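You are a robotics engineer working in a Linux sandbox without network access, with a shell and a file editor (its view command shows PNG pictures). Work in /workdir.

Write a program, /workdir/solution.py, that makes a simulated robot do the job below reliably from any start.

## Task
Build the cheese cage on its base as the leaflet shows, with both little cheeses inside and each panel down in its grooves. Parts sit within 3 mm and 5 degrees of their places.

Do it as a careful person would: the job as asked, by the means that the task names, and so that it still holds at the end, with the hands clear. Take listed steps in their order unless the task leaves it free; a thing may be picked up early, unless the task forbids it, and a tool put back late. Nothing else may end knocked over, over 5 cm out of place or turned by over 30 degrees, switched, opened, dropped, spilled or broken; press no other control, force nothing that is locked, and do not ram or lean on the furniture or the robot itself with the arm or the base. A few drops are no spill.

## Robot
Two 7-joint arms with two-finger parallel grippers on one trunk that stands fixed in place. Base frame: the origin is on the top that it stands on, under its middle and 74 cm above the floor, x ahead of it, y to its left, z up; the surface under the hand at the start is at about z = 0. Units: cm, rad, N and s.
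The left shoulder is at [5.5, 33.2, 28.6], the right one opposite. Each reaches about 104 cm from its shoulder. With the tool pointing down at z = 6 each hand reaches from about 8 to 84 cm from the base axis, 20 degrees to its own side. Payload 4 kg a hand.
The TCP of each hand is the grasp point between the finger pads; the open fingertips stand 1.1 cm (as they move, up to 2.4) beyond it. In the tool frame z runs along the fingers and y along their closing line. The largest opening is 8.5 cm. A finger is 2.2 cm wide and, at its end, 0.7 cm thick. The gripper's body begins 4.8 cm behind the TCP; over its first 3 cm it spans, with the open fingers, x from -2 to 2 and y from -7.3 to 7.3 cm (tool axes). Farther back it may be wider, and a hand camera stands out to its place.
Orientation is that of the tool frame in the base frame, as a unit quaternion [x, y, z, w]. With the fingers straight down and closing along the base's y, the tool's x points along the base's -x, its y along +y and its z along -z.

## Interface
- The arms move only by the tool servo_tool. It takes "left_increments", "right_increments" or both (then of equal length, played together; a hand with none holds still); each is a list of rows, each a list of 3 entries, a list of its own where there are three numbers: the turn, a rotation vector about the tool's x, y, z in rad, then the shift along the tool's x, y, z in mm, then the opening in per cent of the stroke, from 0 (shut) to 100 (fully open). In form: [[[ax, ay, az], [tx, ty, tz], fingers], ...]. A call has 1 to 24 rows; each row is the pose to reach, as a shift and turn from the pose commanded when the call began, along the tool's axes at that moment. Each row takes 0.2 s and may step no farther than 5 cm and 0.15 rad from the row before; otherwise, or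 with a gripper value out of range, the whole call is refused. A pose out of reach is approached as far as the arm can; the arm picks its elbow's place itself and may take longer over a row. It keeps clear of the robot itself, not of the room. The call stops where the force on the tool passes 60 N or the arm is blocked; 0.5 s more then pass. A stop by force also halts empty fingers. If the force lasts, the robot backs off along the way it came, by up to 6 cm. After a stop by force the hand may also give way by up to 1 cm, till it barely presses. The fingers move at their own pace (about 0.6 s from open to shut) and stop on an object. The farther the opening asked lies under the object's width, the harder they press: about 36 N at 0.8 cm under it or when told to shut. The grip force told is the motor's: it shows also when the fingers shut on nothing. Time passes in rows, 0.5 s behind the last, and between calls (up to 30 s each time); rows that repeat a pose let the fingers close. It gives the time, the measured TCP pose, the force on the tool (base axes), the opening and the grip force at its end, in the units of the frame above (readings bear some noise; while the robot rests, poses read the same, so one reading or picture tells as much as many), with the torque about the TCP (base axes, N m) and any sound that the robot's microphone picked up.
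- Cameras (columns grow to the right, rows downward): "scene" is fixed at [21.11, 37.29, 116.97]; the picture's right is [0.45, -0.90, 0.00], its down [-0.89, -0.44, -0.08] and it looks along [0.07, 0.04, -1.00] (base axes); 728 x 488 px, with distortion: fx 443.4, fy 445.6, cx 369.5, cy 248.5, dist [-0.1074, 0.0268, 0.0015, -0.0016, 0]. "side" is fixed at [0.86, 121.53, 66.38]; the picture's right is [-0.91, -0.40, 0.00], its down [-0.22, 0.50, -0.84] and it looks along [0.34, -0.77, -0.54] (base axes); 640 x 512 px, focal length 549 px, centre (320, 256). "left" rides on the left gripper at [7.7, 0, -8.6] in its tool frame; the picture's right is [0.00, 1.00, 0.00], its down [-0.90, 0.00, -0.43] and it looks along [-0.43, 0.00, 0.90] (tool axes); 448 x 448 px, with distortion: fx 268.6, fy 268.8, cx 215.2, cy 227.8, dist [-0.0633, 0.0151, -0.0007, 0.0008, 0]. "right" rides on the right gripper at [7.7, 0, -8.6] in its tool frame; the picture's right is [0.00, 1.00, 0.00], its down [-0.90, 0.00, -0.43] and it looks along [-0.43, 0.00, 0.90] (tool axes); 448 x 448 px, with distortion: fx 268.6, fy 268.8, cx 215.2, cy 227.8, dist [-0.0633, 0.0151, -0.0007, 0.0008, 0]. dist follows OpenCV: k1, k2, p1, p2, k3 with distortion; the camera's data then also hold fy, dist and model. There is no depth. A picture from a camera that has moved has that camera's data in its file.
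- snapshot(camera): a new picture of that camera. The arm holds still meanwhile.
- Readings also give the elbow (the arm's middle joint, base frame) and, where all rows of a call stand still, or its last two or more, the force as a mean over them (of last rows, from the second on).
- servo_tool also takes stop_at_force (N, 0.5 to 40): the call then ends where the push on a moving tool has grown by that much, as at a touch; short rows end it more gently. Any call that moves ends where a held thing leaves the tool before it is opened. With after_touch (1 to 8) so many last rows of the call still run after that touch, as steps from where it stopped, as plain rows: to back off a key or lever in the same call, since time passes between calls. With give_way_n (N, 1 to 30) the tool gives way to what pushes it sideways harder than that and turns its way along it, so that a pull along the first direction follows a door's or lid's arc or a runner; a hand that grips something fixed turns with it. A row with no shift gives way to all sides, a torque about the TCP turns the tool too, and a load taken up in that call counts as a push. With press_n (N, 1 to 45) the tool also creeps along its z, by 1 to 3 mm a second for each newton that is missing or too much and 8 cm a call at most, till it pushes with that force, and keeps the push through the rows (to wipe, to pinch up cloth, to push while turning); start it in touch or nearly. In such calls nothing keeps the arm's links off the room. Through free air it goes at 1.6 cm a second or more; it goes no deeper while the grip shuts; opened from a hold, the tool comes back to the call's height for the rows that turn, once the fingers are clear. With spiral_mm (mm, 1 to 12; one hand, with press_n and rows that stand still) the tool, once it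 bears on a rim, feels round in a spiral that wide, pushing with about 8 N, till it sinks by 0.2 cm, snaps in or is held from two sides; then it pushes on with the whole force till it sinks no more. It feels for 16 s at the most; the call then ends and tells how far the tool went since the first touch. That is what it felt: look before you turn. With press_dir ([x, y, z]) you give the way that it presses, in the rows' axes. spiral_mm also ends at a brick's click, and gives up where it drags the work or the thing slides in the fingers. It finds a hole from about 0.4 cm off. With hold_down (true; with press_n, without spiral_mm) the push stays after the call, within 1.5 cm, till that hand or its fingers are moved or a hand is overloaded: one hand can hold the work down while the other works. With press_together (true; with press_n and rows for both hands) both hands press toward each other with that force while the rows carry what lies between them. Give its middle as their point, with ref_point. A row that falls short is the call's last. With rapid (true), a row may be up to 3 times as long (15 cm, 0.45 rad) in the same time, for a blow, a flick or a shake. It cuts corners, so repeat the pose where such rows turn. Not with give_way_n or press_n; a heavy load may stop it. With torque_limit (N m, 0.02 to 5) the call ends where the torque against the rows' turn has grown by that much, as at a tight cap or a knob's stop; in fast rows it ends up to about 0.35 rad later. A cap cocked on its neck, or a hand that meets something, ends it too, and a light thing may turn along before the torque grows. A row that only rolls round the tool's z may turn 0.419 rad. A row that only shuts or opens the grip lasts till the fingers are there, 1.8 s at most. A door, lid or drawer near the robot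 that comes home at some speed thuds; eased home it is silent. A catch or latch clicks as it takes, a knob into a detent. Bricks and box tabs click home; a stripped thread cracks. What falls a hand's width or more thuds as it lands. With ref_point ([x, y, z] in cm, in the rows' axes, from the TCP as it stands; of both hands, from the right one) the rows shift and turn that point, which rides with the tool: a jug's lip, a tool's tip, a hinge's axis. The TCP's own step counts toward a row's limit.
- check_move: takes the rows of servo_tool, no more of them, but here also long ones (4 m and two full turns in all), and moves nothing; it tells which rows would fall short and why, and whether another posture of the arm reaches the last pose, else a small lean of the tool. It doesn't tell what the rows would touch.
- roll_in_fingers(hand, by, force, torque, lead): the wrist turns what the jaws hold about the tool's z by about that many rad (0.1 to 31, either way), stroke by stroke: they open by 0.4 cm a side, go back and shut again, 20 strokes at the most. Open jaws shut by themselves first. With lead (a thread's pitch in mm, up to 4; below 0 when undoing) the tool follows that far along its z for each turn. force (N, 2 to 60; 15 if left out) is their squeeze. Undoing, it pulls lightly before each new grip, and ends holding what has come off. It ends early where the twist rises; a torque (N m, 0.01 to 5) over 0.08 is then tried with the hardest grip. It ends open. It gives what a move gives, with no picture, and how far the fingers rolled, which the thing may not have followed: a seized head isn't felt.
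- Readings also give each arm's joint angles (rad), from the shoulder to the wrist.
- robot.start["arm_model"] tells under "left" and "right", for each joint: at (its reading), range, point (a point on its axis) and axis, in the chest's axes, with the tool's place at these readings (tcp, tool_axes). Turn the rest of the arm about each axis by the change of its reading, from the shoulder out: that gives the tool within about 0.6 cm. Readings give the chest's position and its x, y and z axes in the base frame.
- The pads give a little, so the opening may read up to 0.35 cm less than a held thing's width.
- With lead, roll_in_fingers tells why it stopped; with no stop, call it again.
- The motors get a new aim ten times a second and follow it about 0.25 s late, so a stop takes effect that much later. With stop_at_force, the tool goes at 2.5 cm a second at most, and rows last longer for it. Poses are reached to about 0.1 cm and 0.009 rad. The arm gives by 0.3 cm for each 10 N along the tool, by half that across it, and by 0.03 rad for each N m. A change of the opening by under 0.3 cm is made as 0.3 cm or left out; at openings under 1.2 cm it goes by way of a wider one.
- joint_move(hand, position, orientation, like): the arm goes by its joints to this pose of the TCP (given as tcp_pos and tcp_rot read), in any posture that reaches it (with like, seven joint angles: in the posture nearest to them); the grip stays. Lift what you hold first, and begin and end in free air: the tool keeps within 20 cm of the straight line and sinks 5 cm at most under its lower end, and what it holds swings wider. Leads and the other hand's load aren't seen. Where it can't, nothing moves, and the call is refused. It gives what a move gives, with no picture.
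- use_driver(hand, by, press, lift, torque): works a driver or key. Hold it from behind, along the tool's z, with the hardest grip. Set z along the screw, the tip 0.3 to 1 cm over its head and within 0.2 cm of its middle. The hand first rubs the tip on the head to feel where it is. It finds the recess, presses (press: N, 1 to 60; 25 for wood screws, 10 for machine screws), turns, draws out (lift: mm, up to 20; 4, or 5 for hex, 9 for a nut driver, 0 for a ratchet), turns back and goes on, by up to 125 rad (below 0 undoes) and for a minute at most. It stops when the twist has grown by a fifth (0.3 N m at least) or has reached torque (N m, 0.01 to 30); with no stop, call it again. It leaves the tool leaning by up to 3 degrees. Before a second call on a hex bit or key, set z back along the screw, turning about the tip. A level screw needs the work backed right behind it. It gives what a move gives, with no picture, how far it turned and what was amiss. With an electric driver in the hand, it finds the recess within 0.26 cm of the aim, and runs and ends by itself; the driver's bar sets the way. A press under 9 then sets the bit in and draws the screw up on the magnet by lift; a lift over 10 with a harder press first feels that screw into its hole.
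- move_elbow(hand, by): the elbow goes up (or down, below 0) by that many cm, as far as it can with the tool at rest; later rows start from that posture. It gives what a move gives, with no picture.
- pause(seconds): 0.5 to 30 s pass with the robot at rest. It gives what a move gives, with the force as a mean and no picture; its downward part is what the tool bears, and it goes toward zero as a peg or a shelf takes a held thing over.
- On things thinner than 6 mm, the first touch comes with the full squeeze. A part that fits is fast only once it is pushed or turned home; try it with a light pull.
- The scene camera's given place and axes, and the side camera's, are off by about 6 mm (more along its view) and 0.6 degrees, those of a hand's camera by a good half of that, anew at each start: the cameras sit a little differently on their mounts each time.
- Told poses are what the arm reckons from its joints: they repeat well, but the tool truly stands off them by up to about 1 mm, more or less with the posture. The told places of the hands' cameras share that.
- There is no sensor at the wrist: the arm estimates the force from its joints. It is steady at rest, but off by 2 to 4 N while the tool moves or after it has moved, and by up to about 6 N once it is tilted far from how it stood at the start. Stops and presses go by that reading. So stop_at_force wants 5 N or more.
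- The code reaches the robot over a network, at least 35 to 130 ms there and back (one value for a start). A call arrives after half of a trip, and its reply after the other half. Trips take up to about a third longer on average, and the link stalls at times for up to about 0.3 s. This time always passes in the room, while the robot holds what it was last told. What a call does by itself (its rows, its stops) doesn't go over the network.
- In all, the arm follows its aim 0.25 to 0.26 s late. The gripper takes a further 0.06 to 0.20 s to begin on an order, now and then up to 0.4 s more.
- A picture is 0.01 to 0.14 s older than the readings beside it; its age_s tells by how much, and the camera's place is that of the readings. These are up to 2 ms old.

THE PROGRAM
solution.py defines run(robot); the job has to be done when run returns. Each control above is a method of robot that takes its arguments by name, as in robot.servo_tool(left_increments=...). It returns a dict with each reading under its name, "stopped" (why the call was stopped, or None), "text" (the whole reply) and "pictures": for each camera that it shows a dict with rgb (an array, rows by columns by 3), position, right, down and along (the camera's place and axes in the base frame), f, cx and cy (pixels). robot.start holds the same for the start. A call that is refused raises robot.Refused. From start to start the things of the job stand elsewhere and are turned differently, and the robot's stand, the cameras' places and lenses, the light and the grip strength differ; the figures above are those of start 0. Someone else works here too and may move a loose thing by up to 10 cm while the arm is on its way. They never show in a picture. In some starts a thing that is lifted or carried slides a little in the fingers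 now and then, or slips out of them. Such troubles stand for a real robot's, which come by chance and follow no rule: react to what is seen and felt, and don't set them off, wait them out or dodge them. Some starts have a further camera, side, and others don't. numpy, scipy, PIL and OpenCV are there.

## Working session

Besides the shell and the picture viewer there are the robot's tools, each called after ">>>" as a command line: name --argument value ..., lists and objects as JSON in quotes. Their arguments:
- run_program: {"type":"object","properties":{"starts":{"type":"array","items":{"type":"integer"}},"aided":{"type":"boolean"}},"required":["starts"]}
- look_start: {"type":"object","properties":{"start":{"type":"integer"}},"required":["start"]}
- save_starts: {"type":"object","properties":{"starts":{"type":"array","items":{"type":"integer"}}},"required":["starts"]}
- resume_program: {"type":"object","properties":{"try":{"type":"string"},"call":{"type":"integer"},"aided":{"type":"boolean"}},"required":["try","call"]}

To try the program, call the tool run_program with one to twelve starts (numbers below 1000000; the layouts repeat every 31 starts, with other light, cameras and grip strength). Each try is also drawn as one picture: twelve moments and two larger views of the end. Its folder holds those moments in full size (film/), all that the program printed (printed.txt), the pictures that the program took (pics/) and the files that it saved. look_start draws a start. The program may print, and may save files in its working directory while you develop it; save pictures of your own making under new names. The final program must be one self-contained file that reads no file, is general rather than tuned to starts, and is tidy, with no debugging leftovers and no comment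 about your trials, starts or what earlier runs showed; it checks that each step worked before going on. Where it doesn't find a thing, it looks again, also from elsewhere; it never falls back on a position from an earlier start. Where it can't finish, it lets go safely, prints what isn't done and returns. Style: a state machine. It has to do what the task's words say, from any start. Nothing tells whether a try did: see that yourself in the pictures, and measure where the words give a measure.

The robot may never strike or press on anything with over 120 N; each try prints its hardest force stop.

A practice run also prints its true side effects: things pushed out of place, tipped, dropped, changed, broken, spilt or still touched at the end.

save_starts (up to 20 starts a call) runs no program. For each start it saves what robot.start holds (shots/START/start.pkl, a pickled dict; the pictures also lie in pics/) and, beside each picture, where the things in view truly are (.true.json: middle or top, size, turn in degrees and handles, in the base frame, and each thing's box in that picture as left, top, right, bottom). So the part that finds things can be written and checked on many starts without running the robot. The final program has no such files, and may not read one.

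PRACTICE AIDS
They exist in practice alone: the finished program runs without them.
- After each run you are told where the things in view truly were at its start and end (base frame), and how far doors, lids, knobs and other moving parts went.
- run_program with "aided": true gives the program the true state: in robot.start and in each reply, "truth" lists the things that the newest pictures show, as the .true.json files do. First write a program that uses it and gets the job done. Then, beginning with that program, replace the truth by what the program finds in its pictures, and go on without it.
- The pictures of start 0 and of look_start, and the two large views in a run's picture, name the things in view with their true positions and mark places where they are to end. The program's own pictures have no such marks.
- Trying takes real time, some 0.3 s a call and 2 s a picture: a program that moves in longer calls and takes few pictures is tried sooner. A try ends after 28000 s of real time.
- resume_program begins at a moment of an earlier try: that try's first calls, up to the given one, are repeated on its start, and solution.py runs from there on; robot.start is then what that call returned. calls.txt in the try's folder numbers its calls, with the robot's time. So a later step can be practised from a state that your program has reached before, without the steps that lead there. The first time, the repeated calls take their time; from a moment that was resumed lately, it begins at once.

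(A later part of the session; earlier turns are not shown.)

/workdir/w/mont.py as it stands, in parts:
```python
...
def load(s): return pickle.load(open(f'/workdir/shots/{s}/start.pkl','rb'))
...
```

```bash
cd /workdir; cat w/src/70_job.py; cat w/exp2.py w/exp_common.py w/mkexp.py w/dev.py w/tr.py w/show.py
```

```text
# ----------------------------------------------------------------------------- the job

ON_TABLE = (0.4, 0.4, 0, 0, 0, 0.05)
MOUNT_PLAY = (0.4, 0.4, 0.6, 0.008, 0.008, 0.008)
CARRY_HEIGHT = 14.0
QUARTERS = np.arange(4) * math.pi / 2
ALL_ROUND = np.arange(24) * math.pi / 12


class Kind:
    """How one kind of part is held and where it goes.

    width: what the jaws shut on; depth: how far below the part's top the fingertips reach;
    yaws, leans: the tool's turns about the part's axis and about the closing line that may be used;
    turns: the part's own turns that look alike; engage: how far it sinks into its place.
    """

    def __init__(self, name, shape, width, depth, spare, yaws, leans, turns, engage, places):
        self.name, self.shape, self.width, self.depth, self.spare = name, shape, width, depth, spare
        self.yaws, self.leans, self.turns, self.engage = yaws, leans, turns, engage
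        self.places = places

    def grips(self):
        """Tool poses in the part's frame, and their leans."""
        yaw, lean = (grid.ravel() for grid in np.meshgrid(self.yaws, self.leans))
        across = 0.5 * np.sin(lean)
        inset = min(self.depth * 0.6, 1.6) * np.cos(lean)
        lowest = inset * np.cos(lean) + (1.1 - np.abs(across)) * np.abs(np.sin(lean))
        height = self.shape.corners[:, 2].max() - self.depth + lowest
        anchor = np.c_[-across, 0 * lean, tip_reach(self.width) - inset]
        return turn(Z, yaw) @ shift(np.outer(height, Z)) @ POINT_DOWN @ turn(Y, lean) @ shift(-anchor), lean


def leans(most, step=0.15):
    return np.arange(-most, most + 0.01, step)


HALVES = QUARTERS[::2]
KINDS = [
    Kind("draining block", BLOCK, 5.85, 1.1, 2.0, HALVES, leans(0.75), HALVES, 0.5, [shift(0, 0, BASE_TOP)]),
    Kind("cheese", CHEESE, 4.8, 1.15, 2.2, ALL_ROUND, leans(1.2, 0.2), ALL_ROUND, 0.8,
         [shift(x, 0, BASE_TOP + DISH_FLOOR) for x in (DISH_X, -DISH_X)]),
    Kind("post", POST, 2.6, 3.2, 1.5, QUARTERS, leans(0.75), [0], TENON,
         [standing(a * SOCKET[0], b * SOCKET[1], yaw, BASE_TOP)
          for (a, b), yaw in zip(((-1, -1), (1, -1), (1, 1), (-1, 1)), QUARTERS)]),
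    Kind("long panel", LONG_PANEL, 0.6, 2.6, 1.5, HALVES, leans(0.9), HALVES, POST_TOP,
         [shift(0, y, BASE_TOP) for y in (SOCKET[1], -SOCKET[1])]),
    Kind("short panel", SHORT_PANEL, 0.6, 2.6, 1.5, HALVES, leans(0.9), HALVES, POST_TOP,
         [standing(x, 0, math.pi / 2, BASE_TOP) for x in (SOCKET[0], -SOCKET[0])]),
    Kind("roof", ROOF, 2.6, 2.0, 2.5, ALL_ROUND, leans(0.6), HALVES, ROOF_RIM,
         [shift(0, 0, BASE_TOP + POST_TOP - ROOF_RIM)]),
]


def raised(poses, height):
    return shift(np.multiply.outer(height, Z)) @ poses


class Plan:
    """Which hand takes which part, in which grip, to which place."""

    def __init__(self, cost, hand, kind, part, grip, place, seat):
        self.cost, self.hand, self.kind, self.part = cost, hand, kind, part
        self.grip, self.place, self.seat = grip, place, seat


class Job:
    STAND_OFF = 9.0

    def __init__(self, robot):
        self.robot, self.room = robot, Room(robot)
        self.base = self.plan = None
        self.filled = {}
        self.calibrated = set()

    def run(self):
        state = self.survey
        while state:
            print(f"[{state.__name__}]", self.plan.kind.name if self.plan else "")
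            state = state()

    # -- helpers

    def parts(self, shape):
        return [thing for thing in self.room.things if thing.shape is shape]

    def group(self, thing):
        """The thing with all that it carries."""
        return [thing] + [other for other in self.room.things if other.carrier is thing]

    def park(self, hand):
        outward = 1.75 * np.sign(hand.chain.shoulder[1]) * hand.chain.signs[0]
        goal = tucked(outward, np.clip(hand.angles[6], -2.5, 2.5))
        if np.abs(goal - hand.angles).max() > 0.4:
            hand.travel(goal)

    def locate(self, view, thing, reach=1.0, swing=0.06):
        """Refits a thing that stands on the table, with all that it carries."""
        group, things = self.group(thing), self.room.things
        step = 2.5 * length(thing.middle - view.eye) / view.lens["f"]
        motions = spread_out(x=(reach, step), y=(reach, step), turn_z=(swing, step / thing.shape.radius))
        search(view, group, things, motions)
        return agreement(fit([(thing, ON_TABLE)], [(view, member) for member in group], things))

    def calibrate(self, hand):
        """Learns where the hand's camera truly sits, from views of the base from all round."""
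        views, base = [], self.base
        bearing = math.atan2(*(base.middle - hand.chain.shoulder)[1::-1])
        rounds = [(-0.6, 0.25, 21), (-2.0, -0.1, 28), (-3.5, 0.3, 28), (-5.0, -0.1, 22)]
        if hand.side == "left":
            rounds = [(-yaw, pitch, distance) for yaw, pitch, distance in rounds]
        for yaw, pitch, distance in rounds[::1 if abs(hand.angles[6] - 2) < abs(hand.angles[6] + 2) else -1]:
            poses = facing(hand, base.middle, bearing + yaw + np.arange(-0.5, 0.6, 0.25),
                           pitch + np.arange(-0.3, 0.4, 0.15), (distance, distance + 3, distance + 7))
            posture = self.room.viewpoint(hand, [base], poses)
            if posture is not None:
                hand.travel(posture)
                views.append(hand.look())
        start, spots = base.local, []
        for view in views:
            base.local = start
            self.locate(view, base, reach=2.2, swing=0.1)
            spots.append(base.local)
        base.local = start
        copies = [Thing("base", BASE, spot) for spot in spots]
        others = [thing for thing in self.room.things if thing is not base]
        unknowns = [(hand.mount, MOUNT_PLAY), (base, ON_TABLE)]
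        traces = [Trace(view, copy, others) for view, copy in zip(views, copies)]
        for trace in traces:
            trace.weights[:], trace.thing = 1, base
        adjust(unknowns, [traces], [20])
        traces = fit(unknowns, [(view, thing) for view in views for thing in self.group(base)],
                     self.room.things, (6, 4, 3, 2))
        print("  mount", hand.side, unscrew(hand.mount.local), agreement(traces), unscrew(base.local))
        self.calibrated.add(hand)

    def pick_runs(self, part, grips):
        at = part.pose @ grips
        lift = CARRY_HEIGHT - move(part.pose, part.shape.corners)[:, 2].min()
        return np.stack([at @ shift(-self.STAND_OFF * Z), at, raised(at, lift)], -3)

    def place_runs(self, kind, seats, grips):
        at = self.base.pose @ seats @ grips
        lift = CARRY_HEIGHT - seats[..., 2, 3] - kind.shape.corners[:, 2].min()
        return np.stack([raised(at, lift), at], -3)

    def rate(self, hand, runs, kind, opening, ignore):
        """The costs of going through each of the runs of poses, and the postures for them."""
        keys, first, index = np.unique(runs.round(3).reshape(len(runs), -1) + 0.0, axis=0,
                                       return_index=True, return_inverse=True)
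        runs = runs[first]
        cost = np.max([self.room.crowding(runs, hand_balls(width), ignore).max(-1)
                       for width in (kind.width, opening)], axis=0)
        angles, clear = np.zeros(runs.shape[:2] + (7,)), np.isfinite(cost)
        if clear.any():
            angles[clear], strain = self.room.postures(hand, runs[clear], aside=True)
            cost[clear] += strain
        return cost[index.ravel()], angles[index.ravel()]

    def plans(self, kind, parts, places):
        grips, lean = kind.grips()
        for hand in self.room.hands:
            seats = np.array([kind.places[place] @ turn(Z, angle) for place in places for angle in kind.turns])
            runs = self.place_runs(kind, seats[:, None], grips[None])
            put, put_angles = self.rate(hand, runs.reshape(-1, 2, 4, 4), kind, kind.width + 1, [])
            put, put_angles = put.reshape(len(seats), -1), put_angles[:, 0].reshape(len(seats), -1, 7)
            for part in parts:
                take, angles = self.rate(hand, self.pick_runs(part, grips), kind, kind.width + kind.spare, [part])
                cost = take + put + 2 * lean ** 2 + 0.1 * np.abs(put_angles - angles[:, 2]).max(-1)
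                cost += 0.06 * np.abs(angles[:, 0] - hand.angles).max(-1)
                cost += 0 if self.plan and hand is self.plan.hand else 0.7
                s, g = np.unravel_index(cost.argmin(), cost.shape)
                if np.isfinite(cost[s, g]):
                    yield Plan(cost[s, g], hand, kind, part, grips[g], places[s // len(kind.turns)], seats[s])

    def reach(self, hand, run):
        """Goes to the first pose of a run, in a posture that suits all of it."""
        angles, cost = self.room.postures(hand, run[None], hand.width)
        if not np.isfinite(cost[0]):
            raise Trouble(f"the {hand.side} hand can't reach there")
        hand.travel(angles[0, 0])
        hand.slide(run[0])

    def settle(self, hand, goal, point):
        """Corrects the aim until a point that rides with the tool truly is where the goal has it."""
        for _ in range(4):
            miss = move(goal, point) - move(hand.pose, point)
            if length(miss[:2]) < 0.04:
                break
            hand.follow([shift(0.8 * miss) @ hand.aim])
        print("  settled", move(goal, point) - move(hand.pose, point), unscrew(inverse(goal) @ hand.pose)[3:])

    # -- states

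    def survey(self):
        for hand in self.room.hands:
            hand.slide(raised(hand.pose, 40 - hand.pose[2, 3]))
        self.find_all()
        for hand in self.room.hands:
            self.park(hand)
        return self.choose

    def choose(self):
        for kind in KINDS:
            places = [place for place in range(len(kind.places)) if (kind, place) not in self.filled]
            if places:
                break
        else:
            return self.finish
        parts = [part for part in self.parts(kind.shape) if part not in self.filled.values()]
        plans = list(self.plans(kind, parts, places))
        if not plans:
            raise Trouble(f"no way to put a {kind.name} in place")
        self.plan = plan = min(plans, key=lambda plan: plan.cost)
        print("  plan", plan.hand.side, kind.name, plan.part.middle, "cost %.1f lean %.2f" % (plan.cost, math.pi - tilt_of(plan.grip)))
        self.park(self.room.other(plan.hand))
        if plan.hand not in self.calibrated:
            self.calibrate(plan.hand)
        return self.approach

    def approach(self):
        plan, hand, part = self.plan, self.plan.hand, self.plan.part
        hand.opening = OPEN
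        self.reach(hand, self.pick_runs(part, plan.grip))
        view, before = hand.look(), part.pose
        holder = part.carrier or part
        share = self.locate(view, holder, reach=1.5, swing=0.1)
        if part.carrier:
            share = share, agreement(fit([(part, (0.2, 0.05, 0, 0, 0, 0.02))], [(view, part)], self.room.things))
        print("  located", share, part.middle, unscrew(inverse(before) @ part.pose))
        return self.grasp

    def grasp(self):
        plan, hand, part, kind = self.plan, self.plan.hand, self.plan.part, self.plan.kind
        _, at, lifted = self.pick_runs(part, plan.grip)
        hand.opening = min(kind.width + kind.spare, OPEN)
        hand.slide(at @ shift(0, 0, -kind.depth - 1.5), step=2)
        hand.slide(at, step=0.5, stop_at_force=10)
        self.settle(hand, at, np.zeros(3))
        hand.set_fingers(0)
        print("  shut", hand.width, hand.force, hand.stopped)
        part.hand_to(hand)
        part.local = inverse(plan.grip)
        part.pivot = plan.grip @ shift(0, 0, 1)
        hand.slide(raised(hand.aim, 2.5), step=0.6)
        hand.slide(raised(hand.aim, lifted[2, 3] - hand.aim[2, 3]), step=2.5)
        print("  lifted", hand.width, hand.force, hand.stopped)
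        return self.carry

    def carry(self):
        plan, hand, part, kind = self.plan, self.plan.hand, self.plan.part, self.plan.kind
        self.reach(hand, self.place_runs(kind, plan.seat, inverse(part.local)))
        return self.insert

    def insert(self):
        plan, hand, part, kind = self.plan, self.plan.hand, self.plan.part, self.plan.kind
        things = self.room.things
        goal = self.base.pose @ plan.seat @ inverse(part.local)
        hand.slide(raised(goal, kind.engage + 1.5), step=2)
        view, before, base_before = hand.look(), part.local, self.base.local
        held = agreement(fit([(part, (0.2, 0.03, 0.2, 0.005, 0.03, 0.02 if kind.shape is ROOF else 0.003))],
                             [(view, part)], things))
        seen = agreement(fit([(self.base, (0.1, 0.1, 0, 0, 0, 0.01))],
                             [(view, thing) for thing in self.group(self.base)], things, (3, 2)))
        print("  held", hand.width, held, unscrew(inverse(before) @ part.local), "base", seen,
              unscrew(inverse(base_before) @ self.base.local)[[0, 1, 5]])
        goal = self.base.pose @ plan.seat @ inverse(part.local)
        foot = move(part.local, kind.shape.corners[:, 2].min() * Z)
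        hand.slide(raised(goal, kind.engage + 0.4), step=1)
        self.settle(hand, raised(goal, kind.engage + 0.4), foot)
        for height, step in ((max(kind.engage - 0.8, 0.4), 0.12), (0.4, 0.5), (-0.5, 0.1)):
            if not hand.slide(raised(hand.aim, goal[2, 3] + height - hand.aim[2, 3]), step, stop_at_force=7):
                break
        print("  down", move(hand.pose, foot) - move(goal, foot), hand.force, hand.stopped)
        if hand.pose[2, 3] - goal[2, 3] > 0.6:
            raise Trouble("stuck")
        return self.release

    def release(self):
        plan, hand, part, kind = self.plan, self.plan.hand, self.plan.part, self.plan.kind
        hand.set_fingers(kind.width + 1)
        part.carrier, part.local, part.pivot = self.base, plan.seat, np.eye(4)
        self.filled[kind, plan.place] = part
        hand.slide(raised(hand.aim, kind.depth + 1), step=1)
        hand.opening = OPEN
        hand.slide(raised(hand.aim, 5))
        return self.verify

    def verify(self):
        plan, hand, part, kind = self.plan, self.plan.hand, self.plan.part, self.plan.kind
        yaw = yaw_of(hand.pose @ POINT_DOWN)
        poses = facing(hand, self.base.middle + 3 * Z, yaw + np.arange(-3, 3, 0.4), np.arange(-0.3, 0.5, 0.15), (24, 28, 32))
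        hand.travel(self.room.viewpoint(hand, [self.base, part], poses))
        view, base_before = hand.look(), self.base.local
        seen = agreement(fit([(self.base, ON_TABLE)], [(view, self.base)], self.room.things))
        share = agreement(fit([(part, (0.2, 0.2, 0.2, 0.02, 0.02, 0.03))], [(view, part)], self.room.things))
        print("  verify", share, unscrew(inverse(plan.seat) @ part.local), "base", seen,
              unscrew(inverse(base_before) @ self.base.local)[[0, 1, 5]])
        return self.choose

    def finish(self):
        for hand in self.room.hands:
            self.park(hand)

def find_all(self):
    T=things_from(TRUTH[min(TRUTH,key=lambda k: np.abs(np.subtract(KEY[k],self.robot.start['pictures']['scene']['position'])).sum())])
    self.room.things=T; self.base=self.parts(BASE)[0]
    for t in T:
        if t.shape is POST: t.hand_to(self.parts(POST_HOLDER)[0])
        if t.shape in (LONG_PANEL,SHORT_PANEL): t.hand_to(self.parts(PANEL_HOLDER)[0])
Job.find_all=find_all
def run(robot):
    Job(robot).run()

import pickle, time
np.set_printoptions(precision=3, suppress=True, linewidth=170)
def things_from(T):
    S={'cheese cage base':(BASE,1.55),'grooved post':(POST,4.15),'draining block':(BLOCK,.9),'little cheese':(CHEESE,1.05),'long gauze panel':(LONG_PANEL,4.95),'short gauze panel':(SHORT_PANEL,4.95),'cage roof':(ROOF,2.65),'post holder':(POST_HOLDER,1.2),'panel holder':(PANEL_HOLDER,1.1),'leaflet':(LEAFLET,13.3)}
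    out=[]
    for t in T:
        if t['name'] in S:
            s,z=S[t['name']]; c=t['centre']; out.append(Thing(t['name'],s,standing(c[0],c[1],math.radians(t['yaw']),(c[2]-z if c[2]-z>.3 else 0))))
    return out
from dev import *
S=[int(a) for a in sys.argv[2].split(',')]
T={s:[{k:t[k] for k in('name','centre','yaw','tilt')} for t in layout_truth(s)] for s in S}
K={s:load(s)['pictures']['scene']['position'].tolist() for s in S}
open('/workdir/solution.py','w').write(source(sys.argv[3] if len(sys.argv)>3 else '[0-7]*.py')+open('/workdir/w/exp_common.py').read()+f'TRUTH={T!r}\nKEY={K!r}\n'+open(sys.argv[1]).read())
"""offline helpers"""
import sys,glob,json,pickle,os,types,numpy as np,cv2,math
sys.path.insert(0,'/workdir/w')
from mont import mont,load
from tr import truth
np.set_printoptions(precision=3,suppress=True,linewidth=170)
def source(pat='[0-8]*.py'): return ''.join(open(f).read() for f in sorted(glob.glob('/workdir/w/src/'+pat)))
def module():
    open('/workdir/w/cc.py','w').write(source()); import importlib, cc; return cc
def true_things(C,T):
    S={'cheese cage base':(C.BASE,1.55),'grooved post':(C.POST,4.15),'draining block':(C.BLOCK,.9),'little cheese':(C.CHEESE,1.05),'long gauze panel':(C.LONG_PANEL,4.95),'short gauze panel':(C.SHORT_PANEL,4.95),'cage roof':(C.ROOF,2.65),'post holder':(C.POST_HOLDER,1.2),'panel holder':(C.PANEL_HOLDER,1.1),'leaflet':(C.LEAFLET,13.3)}
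    out=[]
    for t in T:
        if t['name'] in S:
            s,z=S[t['name']]; c=t['centre']; out.append(C.Thing(t['name'],s,C.standing(c[0],c[1],math.radians(t['yaw']),(c[2]-z if c[2]-z>.3 else 0))))
    return out
def layout_truth(s):
    """truth of a layout, gathered over all saved starts with it"""
    out=[]
    for d in glob.glob('/workdir/shots/*'):
        k=int(os.path.basename(d))
        if k%31==s%31:
            for t in truth(k):
                if not any(o['name']==t['name'] and np.linalg.norm(np.subtract(o['centre'],t['centre']))<1 for o in out): out.append(t)
    for holder,kids,z in (('post holder','grooved post',1.2),('panel holder','gauze panel',1.1)):
        k=[t for t in out if kids in t['name']]
        if not any(t['name']==holder for t in out) and len(k)==4:
            c=np.mean([t['centre'] for t in k],0); out.append(dict(name=holder,centre=[c[0],c[1],z],yaw=k[0]['yaw'],tilt=0))
    return out
import json,glob,pickle,numpy as np
def truth(s):
    out=[]
    for f in sorted(glob.glob(f'/workdir/shots/{s}/pics/*.true.json')):
        for t in json.load(open(f))['things']:
            if not any(o['name']==t['name'] and o['centre']==t['centre'] for o in out): out.append(t)
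    return out
if __name__=='__main__':
    names=set()
    for s in range(40):
        T=truth(s); st=pickle.load(open(f'/workdir/shots/{s}/start.pkl','rb'))
        def g(n): return ' '.join(f"({t['centre'][0]:.0f},{t['centre'][1]:.0f},{t['yaw']:.0f}"+(f",T{t['tilt']}" if t['tilt'] else '')+")" for t in T if t['name']==n)
        print(s,'B',g('cheese cage base'),'D',g('draining block'),'C',g('little cheese'),'PH',g('post holder'),'NH',g('panel holder'),'R',g('cage roof'),'L',np.round(st['left_tcp_pos']),'R',np.round(st['right_tcp_pos']),'S' if 'side' in st['pictures'] else '-')
        for t in T: names.add((t['name'],tuple(t['size'])))
    for n in sorted(names): print(n)
from dev import *
def draw(view,traces,scale=2,crop=None,extra=None):
    im=cv2.resize(view.lens['rgb'],None,fx=scale,fy=scale,interpolation=cv2.INTER_CUBIC)
    im=(255*(im/255.)**0.75).astype(np.uint8)
    for t in traces:
        if t.view is not view or not len(t.points): continue
        m=np.abs(t.misses())
        for p,w,e in zip(t.pixels(),t.weights,m):
            c=(0,255,0) if w>.5 and e<.6 else (255,255,0) if w>.5 and e<1.2 else (255,0,0)
            q=((p+.5)*scale-.5)
            cv2.circle(im,(int(q[0]*16),int(q[1]*16)),14,c,-1,cv2.LINE_AA,4)
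    if crop: im=im[int(crop[1]*scale):int(crop[3]*scale),int(crop[0]*scale):int(crop[2]*scale)]
    return im
```

```bash
cd /workdir; cat runs/009_start2/printed.txt | head -150
```

```text
[survey] 
[choose] 
  plan left draining block [17.7 -1.7  0.9] cost 1.1 lean 0.15
  mount left [-0.212 -0.348 -0.216  0.002 -0.     0.003] (0.9312116834852431, 1125) [44.245 -4.902  0.    -0.    -0.    -1.782]
[approach] draining block
  located (0.9137326195126488, 252) [17.697 -1.552  0.9  ] [ 0.033  0.144  0.     0.     0.    -0.008]
[grasp] draining block
  settled [ 0.004  0.014 -0.055] [ 0.001  0.003 -0.005]
  shut 5.8 [ 0.2 -0.3  3.2] None
  lifted 5.8 [ 0.1 -1.7 -1.7] None
[carry] draining block
[insert] draining block
  held 5.8 (0.9387562611439565, 333) [-0.012 -0.004 -0.121 -0.001  0.008 -0.   ] base (0.8986363329578179, 293) [-0.025  0.006 -0.   ]
  settled [ 0.032 -0.027  0.007] [ 0.002 -0.002 -0.002]
  down [ 0.008 -0.023 -0.067] [-0.6 -2.7 -0.2] stopped in row 10 (left hand): the force on the tool changed by as much as was asked; the commanded pose now lies on the row's line, as far along as the tool got
[release] draining block
[verify] draining block
  verify (0.9833972697355309, 196) [-0.056 -0.05  -0.145 -0.001  0.004  0.001] base (0.8629505157470703, 320) [ 0.032 -0.009 -0.   ]
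[choose] draining block
  plan left cheese [61.5   8.1   1.05] cost 0.4 lean 0.20
[approach] cheese
  located (0.8508592085404829, 55) [61.443  8.087  1.05 ] [-0.052 -0.026  0.     0.     0.     0.05 ]
[grasp] cheese
  settled [ 0.012 -0.031 -0.002] [ 0.004 -0.    -0.003]
  shut 4.48 [-0.8  0.7  2.9] None
  lifted 4.48 [-0.8  0.6 -1.1] None
[carry] cheese
[insert] cheese
  held 4.48 (0.649505790622755, 87) [-0.052 -0.055 -0.266 -0.005  0.004  0.   ] base (0.9198076078723395, 439) [-0.012 -0.035  0.   ]
  settled [-0.029  0.004  0.003] [-0.004  0.002 -0.005]
  down [ 0.032 -0.015 -0.014] [-0.6 -0.4  2.2] stopped in row 10 (left hand): the force on the tool changed by as much as was asked; the commanded pose now lies on the row's line, as far along as the tool got
[release] cheese
[verify] cheese
  verify (0.7906480312347413, 40) [-0.07   0.04   0.128 -0.001  0.     0.   ] base (0.9558319322990648, 264) [-0.016  0.042  0.002]
[choose] cheese
  plan right cheese [ 76.5  -20.2    1.05] cost 1.3 lean 0.20
  mount right [-0.233  0.334 -0.881  0.006 -0.001  0.001] (0.9365440001812538, 1747) [44.232 -5.032  0.    -0.    -0.    -1.783]
[approach] cheese
  located (0.7202346369905291, 53) [ 76.429 -20.361   1.05 ] [-0.03  -0.174  0.     0.     0.    -0.05 ]
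[grasp] cheese
  settled [-0.025 -0.017 -0.032] [ 0.005 -0.002  0.002]
  shut 4.4 [ 0.1  1.8 -0.2] None
  lifted 4.4 [-0.2  0.7  1. ] None
[carry] cheese
[insert] cheese
  held 4.4 (0.8387500217982701, 84) [ 0.013  0.049 -0.226 -0.006  0.004 -0.   ] base (0.8791543186961354, 572) [ 0.015 -0.034  0.001]
  settled [-0.017 -0.018 -0.008] [0.003 0.001 0.002]
  down [ 0.007 -0.002  0.018] [-1.2 -0.3  1.6] stopped in row 9 (right hand): the force on the tool changed by as much as was asked; the commanded pose now lies on the row's line, as far along as the tool got
[release] cheese
[verify] cheese
  verify (0.5507745742797852, 36) [-0.    -0.106  0.082  0.002  0.001  0.001] base (0.9750389732390996, 253) [ 0.008  0.002 -0.   ]
[choose] cheese
  plan right post [ 28.3 -18.1   6.6] cost 0.1 lean 0.15
[approach] post
  located ((0.9321338200425527, 332), (0.9480552047979637, 61)) [ 28.225 -18.147   6.6  ] [-0.055 -0.069  0.     0.     0.    -0.001]
[grasp] post
  settled [ 0.004 -0.     0.018] [-0.001  0.     0.001]
  shut 2.6 [0.4 1.6 0.2] None
  lifted 2.6 [ 1.9 -0.2 -0.6] None
[carry] post
[insert] post
  held 2.6 (0.9121393782369206, 89) [ 0.021 -0.056 -0.121  0.001  0.005  0.   ] base (0.8698929431074757, 295) [ 0.046  0.053 -0.001]
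  settled [ 0.037 -0.065 -0.001] [-0.001  0.006 -0.003]
  down [ 0.018 -0.068 -0.069] [-0.8 -0.6  0.5] stopped in row 9 (right hand): the force on the tool changed by as much as was asked; the commanded pose now lies on the row's line, as far along as the tool got
[release] post
[verify] post
  verify (0.8964353799819946, 128) [-0.02  -0.057 -0.009  0.001  0.002 -0.001] base (0.9812553950718471, 224) [-0.057 -0.027  0.001]
[choose] post
  plan right post [ 22.562 -16.212   6.6  ] cost 0.5 lean 0.30
[approach] post
  located ((0.9077371173434787, 360), (0.8626005692915483, 55)) [ 22.542 -16.215   6.6  ] [-0.018 -0.01   0.     0.     0.    -0.008]
[grasp] post
  settled [ 0.018  0.001 -0.019] [ 0.002 -0.001  0.001]
  shut 2.6 [-0.3  0.3  0.7] None
  lifted 2.6 [-0.1  0.9  0.7] None
[carry] post
[insert] post
  held 2.6 (0.7191073281424386, 70) [ 0.079 -0.046 -0.28  -0.001  0.012  0.001] base (0.8179261917291686, 215) [ 0.026 -0.06  -0.001]
  settled [ 0.017 -0.023  0.071] [ 0.004  0.003 -0.003]
  down [ 0.023  0.043 -0.231] [-1.9  1.4  4.1] None
[release] post
[verify] post
  verify (0.9384594807582619, 113) [-0.13  -0.084 -0.185  0.003 -0.002  0.006] base (0.9857308261365776, 166) [-0.033  0.06   0.001]
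[choose] post
  plan left post [ 11.183 -12.36    6.6  ] cost 1.0 lean 0.00
[approach] post
  located ((0.8989221196975151, 274), (0.9324146768321162, 92)) [ 11.227 -12.296   6.6  ] [0.021 0.075 0.    0.    0.    0.007]
[grasp] post
  settled [ 0.007 -0.016  0.07 ] [ 0.006 -0.001  0.005]
  shut 2.6 [ 0.1 -1.6  0.7] None
  lifted 2.6 [-0.1 -0.8 -0.3] None
[carry] post
[insert] post
  held 2.6 (0.9811364988617549, 151) [ 0.136 -0.003 -0.162 -0.005 -0.013  0.   ] base (0.8314026046264138, 718) [-0.189 -0.025 -0.002]
  settled [-0.029  0.005 -0.046] [-0.004 -0.002  0.002]
  down [ 0.1   -0.069 -0.074] [ 0.2 -0.8  7.2] None
[release] post
[verify] post
  verify (0.987576237431279, 108) [-0.06  -0.053 -0.124  0.001 -0.002  0.001] base (0.946730719672309, 144) [ 0.053 -0.016  0.002]
[choose] post
  plan left post [ 16.896 -14.231   6.6  ] cost 0.4 lean 0.00
[approach] post
  located ((0.9223591710480166, 284), (0.8951243524966033, 92)) [ 16.871 -14.179   6.6  ] [-0.041  0.041  0.     0.     0.     0.001]
[grasp] post
  settled [-0.009  0.011  0.02 ] [ 0.003 -0.    -0.003]
  shut 2.6 [-0.9  0.3  1.6] None
  lifted 2.6 [ 0.  -1.2 -0.3] None
[carry] post
[insert] post
  held 2.6 (0.9441577808277027, 148) [ 0.076 -0.155 -0.142  0.005 -0.001 -0.001] base (0.853545484737474, 735) [-0.064 -0.048  0.002]
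  settled [ 0.027 -0.02   0.012] [ 0.005 -0.003  0.002]
  down [ 0.039  0.002 -0.082] [ 0.4 -1.2  2.8] stopped in row 10 (left hand): the force on the tool changed by as much as was asked; the commanded pose now lies on the row's line, as far along as the tool got
[release] post
[verify] post
  verify (0.916084700715756, 167) [-0.121 -0.138 -0.116  0.005 -0.002 -0.011] base (0.9876788595448369, 161) [ 0.061  0.054 -0.002]
[choose] post
  plan left long panel [68.5 -6.1  5.6] cost 0.8 lean 0.45
[approach] long panel
  located ((0.9580757053419091, 435), (0.8799194039650333, 103)) [68.518 -5.997  5.6  ] [ 0.101 -0.027  0.     0.     0.    -0.004]
[grasp] long panel
  settled [0.038 0.007 0.085] [ 0.001 -0.002 -0.   ]
  shut 0.6 [-0.3 -0.7  1.9] None
  lifted 0.6 [ 0.  -0.6 -1. ] None
[carry] long panel
[insert] long panel
  held 0.6 (0.7447767903033952, 133) [-0.052  0.07   0.013 -0.002  0.    -0.001] base (0.8755536906573237, 392) [-0.042  0.035 -0.002]
  settled [-0.006  0.002 -0.058] [ 0.006 -0.003  0.001]
  down [ 0.029 -0.001  0.018] [-0.6 -0.8  2.2] stopped in row 10 (left hand): the force on the tool changed by as much as was asked; the commanded pose now lies on the row's line, as far along as the tool got
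[release] long panel
[verify] long panel
  verify (0.9099723981774371, 92) [-0.031 -0.419  0.097 -0.041 -0.004 -0.004] base (0.9262435676515565, 129) [ 0.011 -0.017  0.002]
[choose] long panel
  plan left long panel [72.872 -5.593  5.6  ] cost 1.4 lean 0.75
[approach] long panel
  located ((0.9255150644402755, 380), (0.8447285866250798, 98)) [72.907 -5.523  5.6  ] [ 0.066 -0.041  0.     0.     0.     0.   ]
[grasp] long panel
  settled [-0.004  0.009  0.062] [-0.002  0.001  0.004]
  shut 0.6 [ 0.3 -1.8  0.4] None
  lifted 0.6 [ 0.1 -1.5  0.5] None
[carry] long panel
[insert] long panel
  held 0.6 (0.8740492156057647, 132) [-0.028  0.052 -0.032 -0.     0.002 -0.002] base (0.9541458421726291, 299) [ 0.001  0.012 -0.   ]
  settled [-0.026 -0.047 -0.065] [0.002 0.    0.003]
  down [-0.025 -0.     0.056] [ 0.7 -2.3  1.8] stopped in row 8 (left hand): the force on the tool changed by as much as was asked; the commanded pose now lies on the row's line, as far along as the tool got
[release] long panel
[verify] long panel
  verify (0.9246735235657355, 99) [-0.012  0.13   0.014  0.01  -0.002 -0.002] base (0.8859465294277545, 97) [ 0.009  0.003 -0.001]
[choose] long panel
  plan left short panel [59.782 -6.71   5.6  ] cost 0.3 lean 0.15
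[approach] short panel
```

View /workdir/runs/009_start2/film.png

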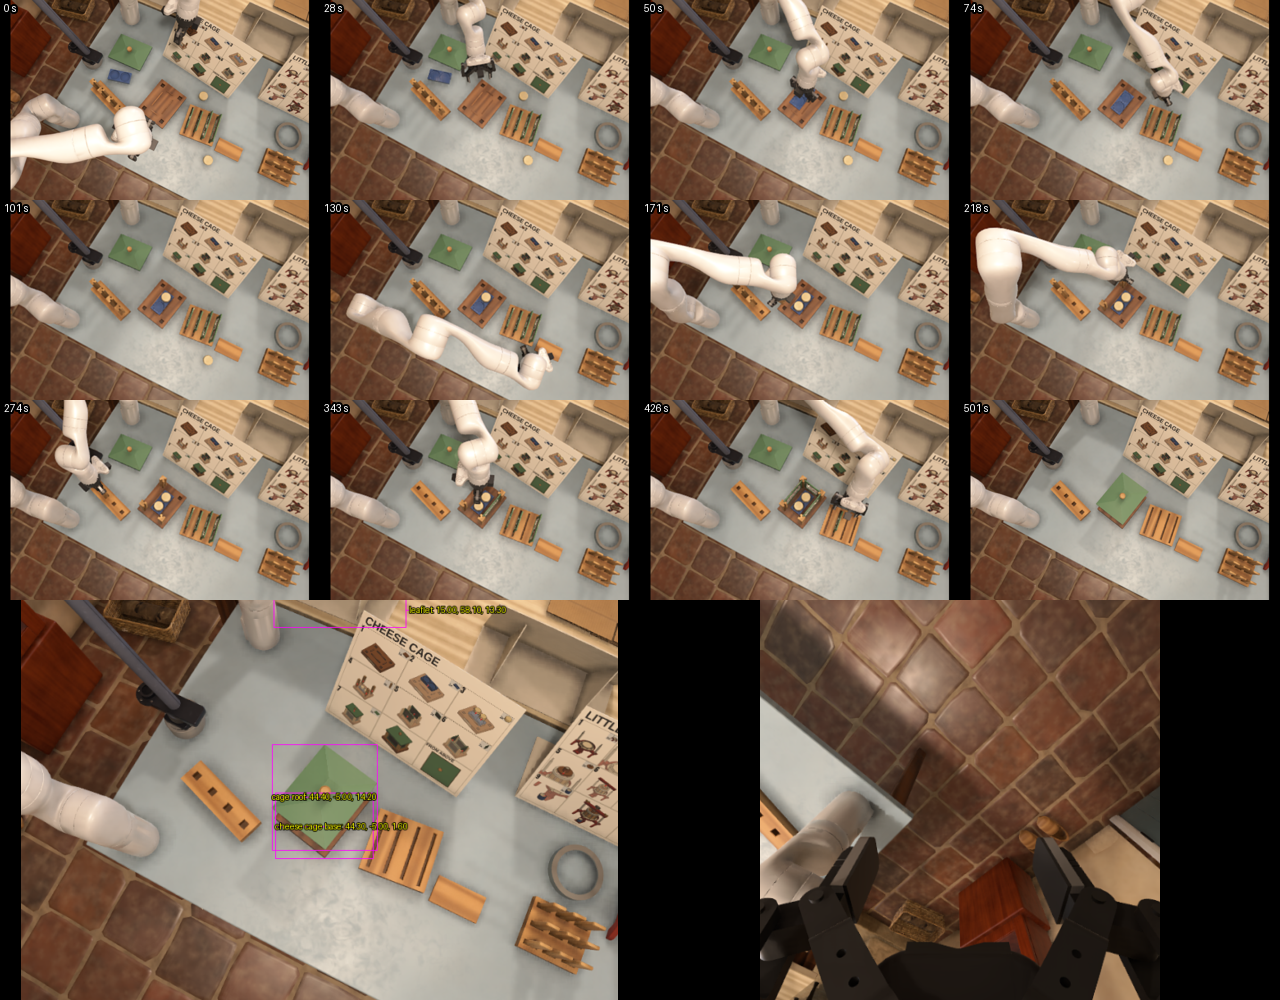

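```bash
cd /workdir/w; cat mont.py; python3 tr.py | tail -60 | cut -c1-220; python3 - <<'E'
from dev import *
ims=[load(s)['pictures']['scene']['rgb'] for s in (0,3,6,8,9,12)]
im=np.vstack([np.hstack(ims[i:i+2]) for i in (0,2,4)])
cv2.imwrite('a.png',im[...,::-1])
E
```

```text
import sys,cv2,numpy as np,pickle
def load(s): return pickle.load(open(f'/workdir/shots/{s}/start.pkl','rb'))
def mont(ims,cols,path):
    h=max(i.shape[0] for i in ims); w=max(i.shape[1] for i in ims)
    rows=(len(ims)+cols-1)//cols
    o=np.zeros((rows*h,cols*w,3),np.uint8)
    for k,i in enumerate(ims):
        o[k//cols*h:k//cols*h+i.shape[0],k%cols*w:k%cols*w+i.shape[1]]=i
    cv2.imwrite(path,o[...,::-1])
if __name__=='__main__':
    for n,rng in enumerate([range(0,6),range(6,12),range(12,18),range(18,24),range(24,30)]):
        ims=[]
        for s in rng:
            im=load(s)['pictures']['scene']['rgb'].copy()
            cv2.putText(im,str(s),(5,25),0,0.9,(255,255,0),2)
            ims.append(im)
        mont(ims,2,f'/workdir/w/m{n}.png')
0 B (27,43,-176) D (33,75,108) C (44,20,76) (17,2,-36,T13) PH (19,65,-84) NH (27,19,-15) R (54,68,-104) L [ 7. 68. 34.] R [37.  7. 35.] S
1 B (44,-21,105) D (26,-3,-171) C (59,2,-99) (77,-31,145) PH  NH (66,-12,88) R (24,18,-6) L [45.  9. 26.] R [ 55. -42.  25.] S
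2 B (44,-5,-102) D (18,-2,14) C (62,8,-14) (76,-20,-14) PH (20,-15,-19) NH (66,-6,95) R (16,13,1) L [42. 19. 31.] R [ 47. -27.  31.] S
3 B (29,40,-97) D (32,74,-93) C (41,20,-111) (10,19,102) PH  NH  R (51,68,-98) L [46. 58. 25.] R [38.  3. 33.] S
4 B (43,-3,109) D (16,-5,-4) C (83,-14,-171,T13) (83,5,0) PH (19,-18,-27) NH (66,-5,91) R (15,15,9) L [45. 11. 26.] R [ 42. -18.  32.] S
5 B (35,1,-180) D (44,-19,-177) C (70,-0,92) (93,0,-60,T12) PH (24,-18,-30) NH (63,-20,60) R (11,18,-4) L [44. 14. 31.] R [ 46. -29.  34.] S
6 B (30,30,-171) D (34,60,-86) C (13,9,-44) (26,-18,24,T12) PH  NH (28,9,0) R (56,57,-77) L [44. 58. 33.] R [37.  4. 25.] S
7 B (42,4,-23) D (15,-2,-161) C (70,-26,69) (92,-0,52,T18) PH (25,-13,3) NH (67,-4,88) R (16,16,24) L [37.  9. 33.] R [ 50. -22.  30.] S
8 B (30,45,-85) D (29,74,-85) C (38,28,16) (25,-5,137) PH  NH  R (54,71,-156) L [34. 53. 35.] R [38.  1. 24.] S
9 B (27,46,-87) D (27,68,71) C (39,13,-169) (29,6,129) PH (12,63,-93) NH  R (55,77,-79) L [ 6. 68. 35.] R [38.  1. 31.] S
10 B (44,-5,-5) D (17,-5,10) C (91,-19,-8,T17) (62,-30,16) PH (20,-17,-1) NH (66,1,97) R (17,14,7) L [43. 16. 31.] R [ 47. -27.  26.] S
11 B (44,-20,66) D (40,1,-35) C (89,-1,-12) (66,-14,-9) PH (19,-12,3) NH (61,4,98) R (16,15,-77) L [44. 12. 26.] R [ 47. -27.  31.] S
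12 B (29,55,5) D (26,84,164) C (15,5,101) (28,9,95) PH  NH  R (46,79,-9) L [41. 44. 32.] R [37.  7. 25.] S
13 B (36,41,-97) D (17,43,-47) C (40,4,-76) (40,21,21) PH  NH (24,19,5) R (48,72,-35) L [47. 49. 34.] R [37.  6. 33.] S
14 B (45,2,-100) D (21,-5,-20) C (82,-24,-97) (66,11,95) PH (18,-17,1) NH (65,-6,89) R (19,13,20) L [44. 12. 33.] R [ 42. -19.  33.] S
15 B (38,32,-12) D (32,65,-74) C (12,9,86) (42,-21,25) PH (21,58,-97) NH (31,10,-12) R (56,57,158) L [44. 61. 25.] R [38.  0. 35.] S
16 B (42,46,94) D (31,76,135) C (18,35,107) (17,18,-130) PH  NH (37,21,8) R (52,76,97) L [ 6. 68. 34.] R [37.  4. 30.] S
17 B (45,1,4) D (19,-6,22) C (82,2,22) (96,-4,-109) PH (26,-24,-8) NH (67,-6,88) R (20,14,-20) L [43. 17. 30.] R [ 50. -22.  28.] S
18 B (26,33,168) D (34,54,85) C (37,8,-72) (37,-16,156) PH (17,58,-104) NH (22,9,0) R (55,62,-18) L [17. 66. 32.] R [38.  2. 29.] S
19 B (26,30,-14) D (34,64,-99) C (13,-9,12,T14) (29,-15,67) PH (21,58,-101) NH (28,8,0) R (50,58,-112) L [21. 78. 29.] R [37.  4. 31.] S
20 B (44,3,-107) D (14,-6,-32) C (45,-27,67) (86,-1,-136) PH (27,-21,17) NH (66,-17,89) R (21,10,-5) L [44. 14. 34.] R [ 38. -27.  33.] S
21 B (29,48,-178) D (30,78,-92) C (45,40,-132) (41,27,-121) PH  NH  R (50,72,178) L [44. 60. 25.] R [38.  1. 25.] S
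22 B (44,-12,-2) D (14,-3,172) C (89,-21,50) (71,-23,-17) PH (15,-14,-6) NH (66,-5,100) R (20,17,-9) L [45.  8. 30.] R [ 37. -27.  34.] S
23 B (45,-14,-82) D (27,-3,5) C (86,-25,84) (75,-2,-84) PH  NH (65,-17,87) R (24,16,25) L [45.  7. 35.] R [ 45. -39.  32.] S
24 B (34,41,-99) D (33,69,-71) C (13,8,-154) (32,4,-93) PH  NH (32,19,5) R (64,60,-91) L [42. 45. 35.] R [37.  5. 26.] S
25 B (44,-10,-79) D (17,-4,1) C (63,4,-151) (93,-18,172,T13) PH (20,-14,10) NH (65,-17,72) R (20,15,29) L [45.  9. 27.] R [ 48. -25.  25.] S
26 B (34,38,-173) D (30,62,-63) C (24,4,-149,T18) (44,2,-51) PH  NH (23,18,3) R (52,66,-37) L [39. 46. 31.] R [37.  6. 31.] S
27 B (26,31,-19) D (38,54,-76) C (12,-9,113) (33,-17,0) PH  NH (25,9,-4) R (62,58,-14) L [42. 62. 28.] R [37.  7. 22.] S
28 B (20,61,-12) D (22,79,-91) C (25,22,78) (8,10,-96) PH  NH  R (44,84,-105) L [41. 55. 32.] R [38.  0. 27.] S
29 B (33,30,177) D (16,46,-95) C (16,-9,-88,T17) (15,18,-101) PH (28,55,-91) NH (33,10,-6) R (46,59,-70) L [46. 49. 32.] R [37.  4. 26.] S
30 B (43,-9,-93) D (16,-3,2) C (82,4,-54,T21) (95,-16,-112) PH (21,-16,16) NH (64,-8,93) R (22,14,27) L [43. 15. 32.] R [ 42. -18.  30.] S
31 B (27,43,-176) D (33,75,108) C (44,20,76) (17,2,-36,T13) PH (19,65,-84) NH (27,19,-15) R (54,68,-104) L [21. 78. 30.] R [37.  5. 26.] S
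32 B (44,-21,105) D (26,-3,-171) C (59,2,-99) (77,-31,145) PH (16,-16,19) NH (66,-12,88) R (24,18,-6) L [44. 13. 31.] R [ 44. -32.  27.] S
33 B (44,-5,-102) D (18,-2,14) C (62,8,-14) (76,-20,-14) PH (20,-15,-19) NH (66,-6,95) R (16,13,1) L [42. 20. 33.] R [ 42. -19.  32.] S
34 B (29,40,-97) D (32,74,-93) C (41,20,-111) (10,19,102) PH  NH  R (51,68,-98) L [47. 59. 28.] R [37.  4. 32.] S
35 B (43,-3,109) D (16,-5,-4) C (83,-14,-171,T13) (83,5,0) PH (19,-18,-27) NH (66,-5,91) R (15,15,9) L [44. 14. 30.] R [ 42. -19.  35.] S
36 B (35,1,-180) D (44,-19,-177) C (70,-0,92) (93,0,-60,T12) PH (24,-18,-30) NH (63,-20,60) R (11,18,-4) L [43. 16. 27.] R [ 46. -29.  25.] S
37 B (30,30,-171) D (34,60,-86) C (13,9,-44) (26,-18,24,T12) PH (24,53,-90) NH (28,9,0) R (56,57,-77) L [44. 61. 31.] R [38.  2. 27.] S
38 B (42,4,-23) D (15,-2,-161) C (70,-26,69) (92,-0,52,T18) PH (25,-13,3) NH (67,-4,88) R (16,16,24) L [44. 13. 30.] R [ 42. -19.  35.] S
39 B (30,45,-85) D (29,74,-85) C (38,28,16) (25,-5,137) PH  NH  R (54,71,-156) L [40. 43. 35.] R [38.  3. 26.] S
('cage roof', (19.4, 15.4, 5.3))
('cheese cage base', (20.0, 16.0, 3.1))
('draining block', (11.8, 5.9, 1.8))
('grooved post', (2.6, 2.6, 11.7))
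('leaflet', (42.0, 19.3, 26.5))
('little cheese', (4.8, 4.8, 2.1))
('long gauze panel', (13.4, 0.6, 9.9))
('oak stave', (3.4, 0.9, 9.4))
('panel holder', (16.0, 17.0, 2.2))
('post holder', (23.0, 7.0, 2.4))
('short gauze panel', (9.4, 0.6, 9.9))
('small beech board', (13.0, 7.0, 0.8))
('steel hoop', (14.3, 14.3, 1.9))
```

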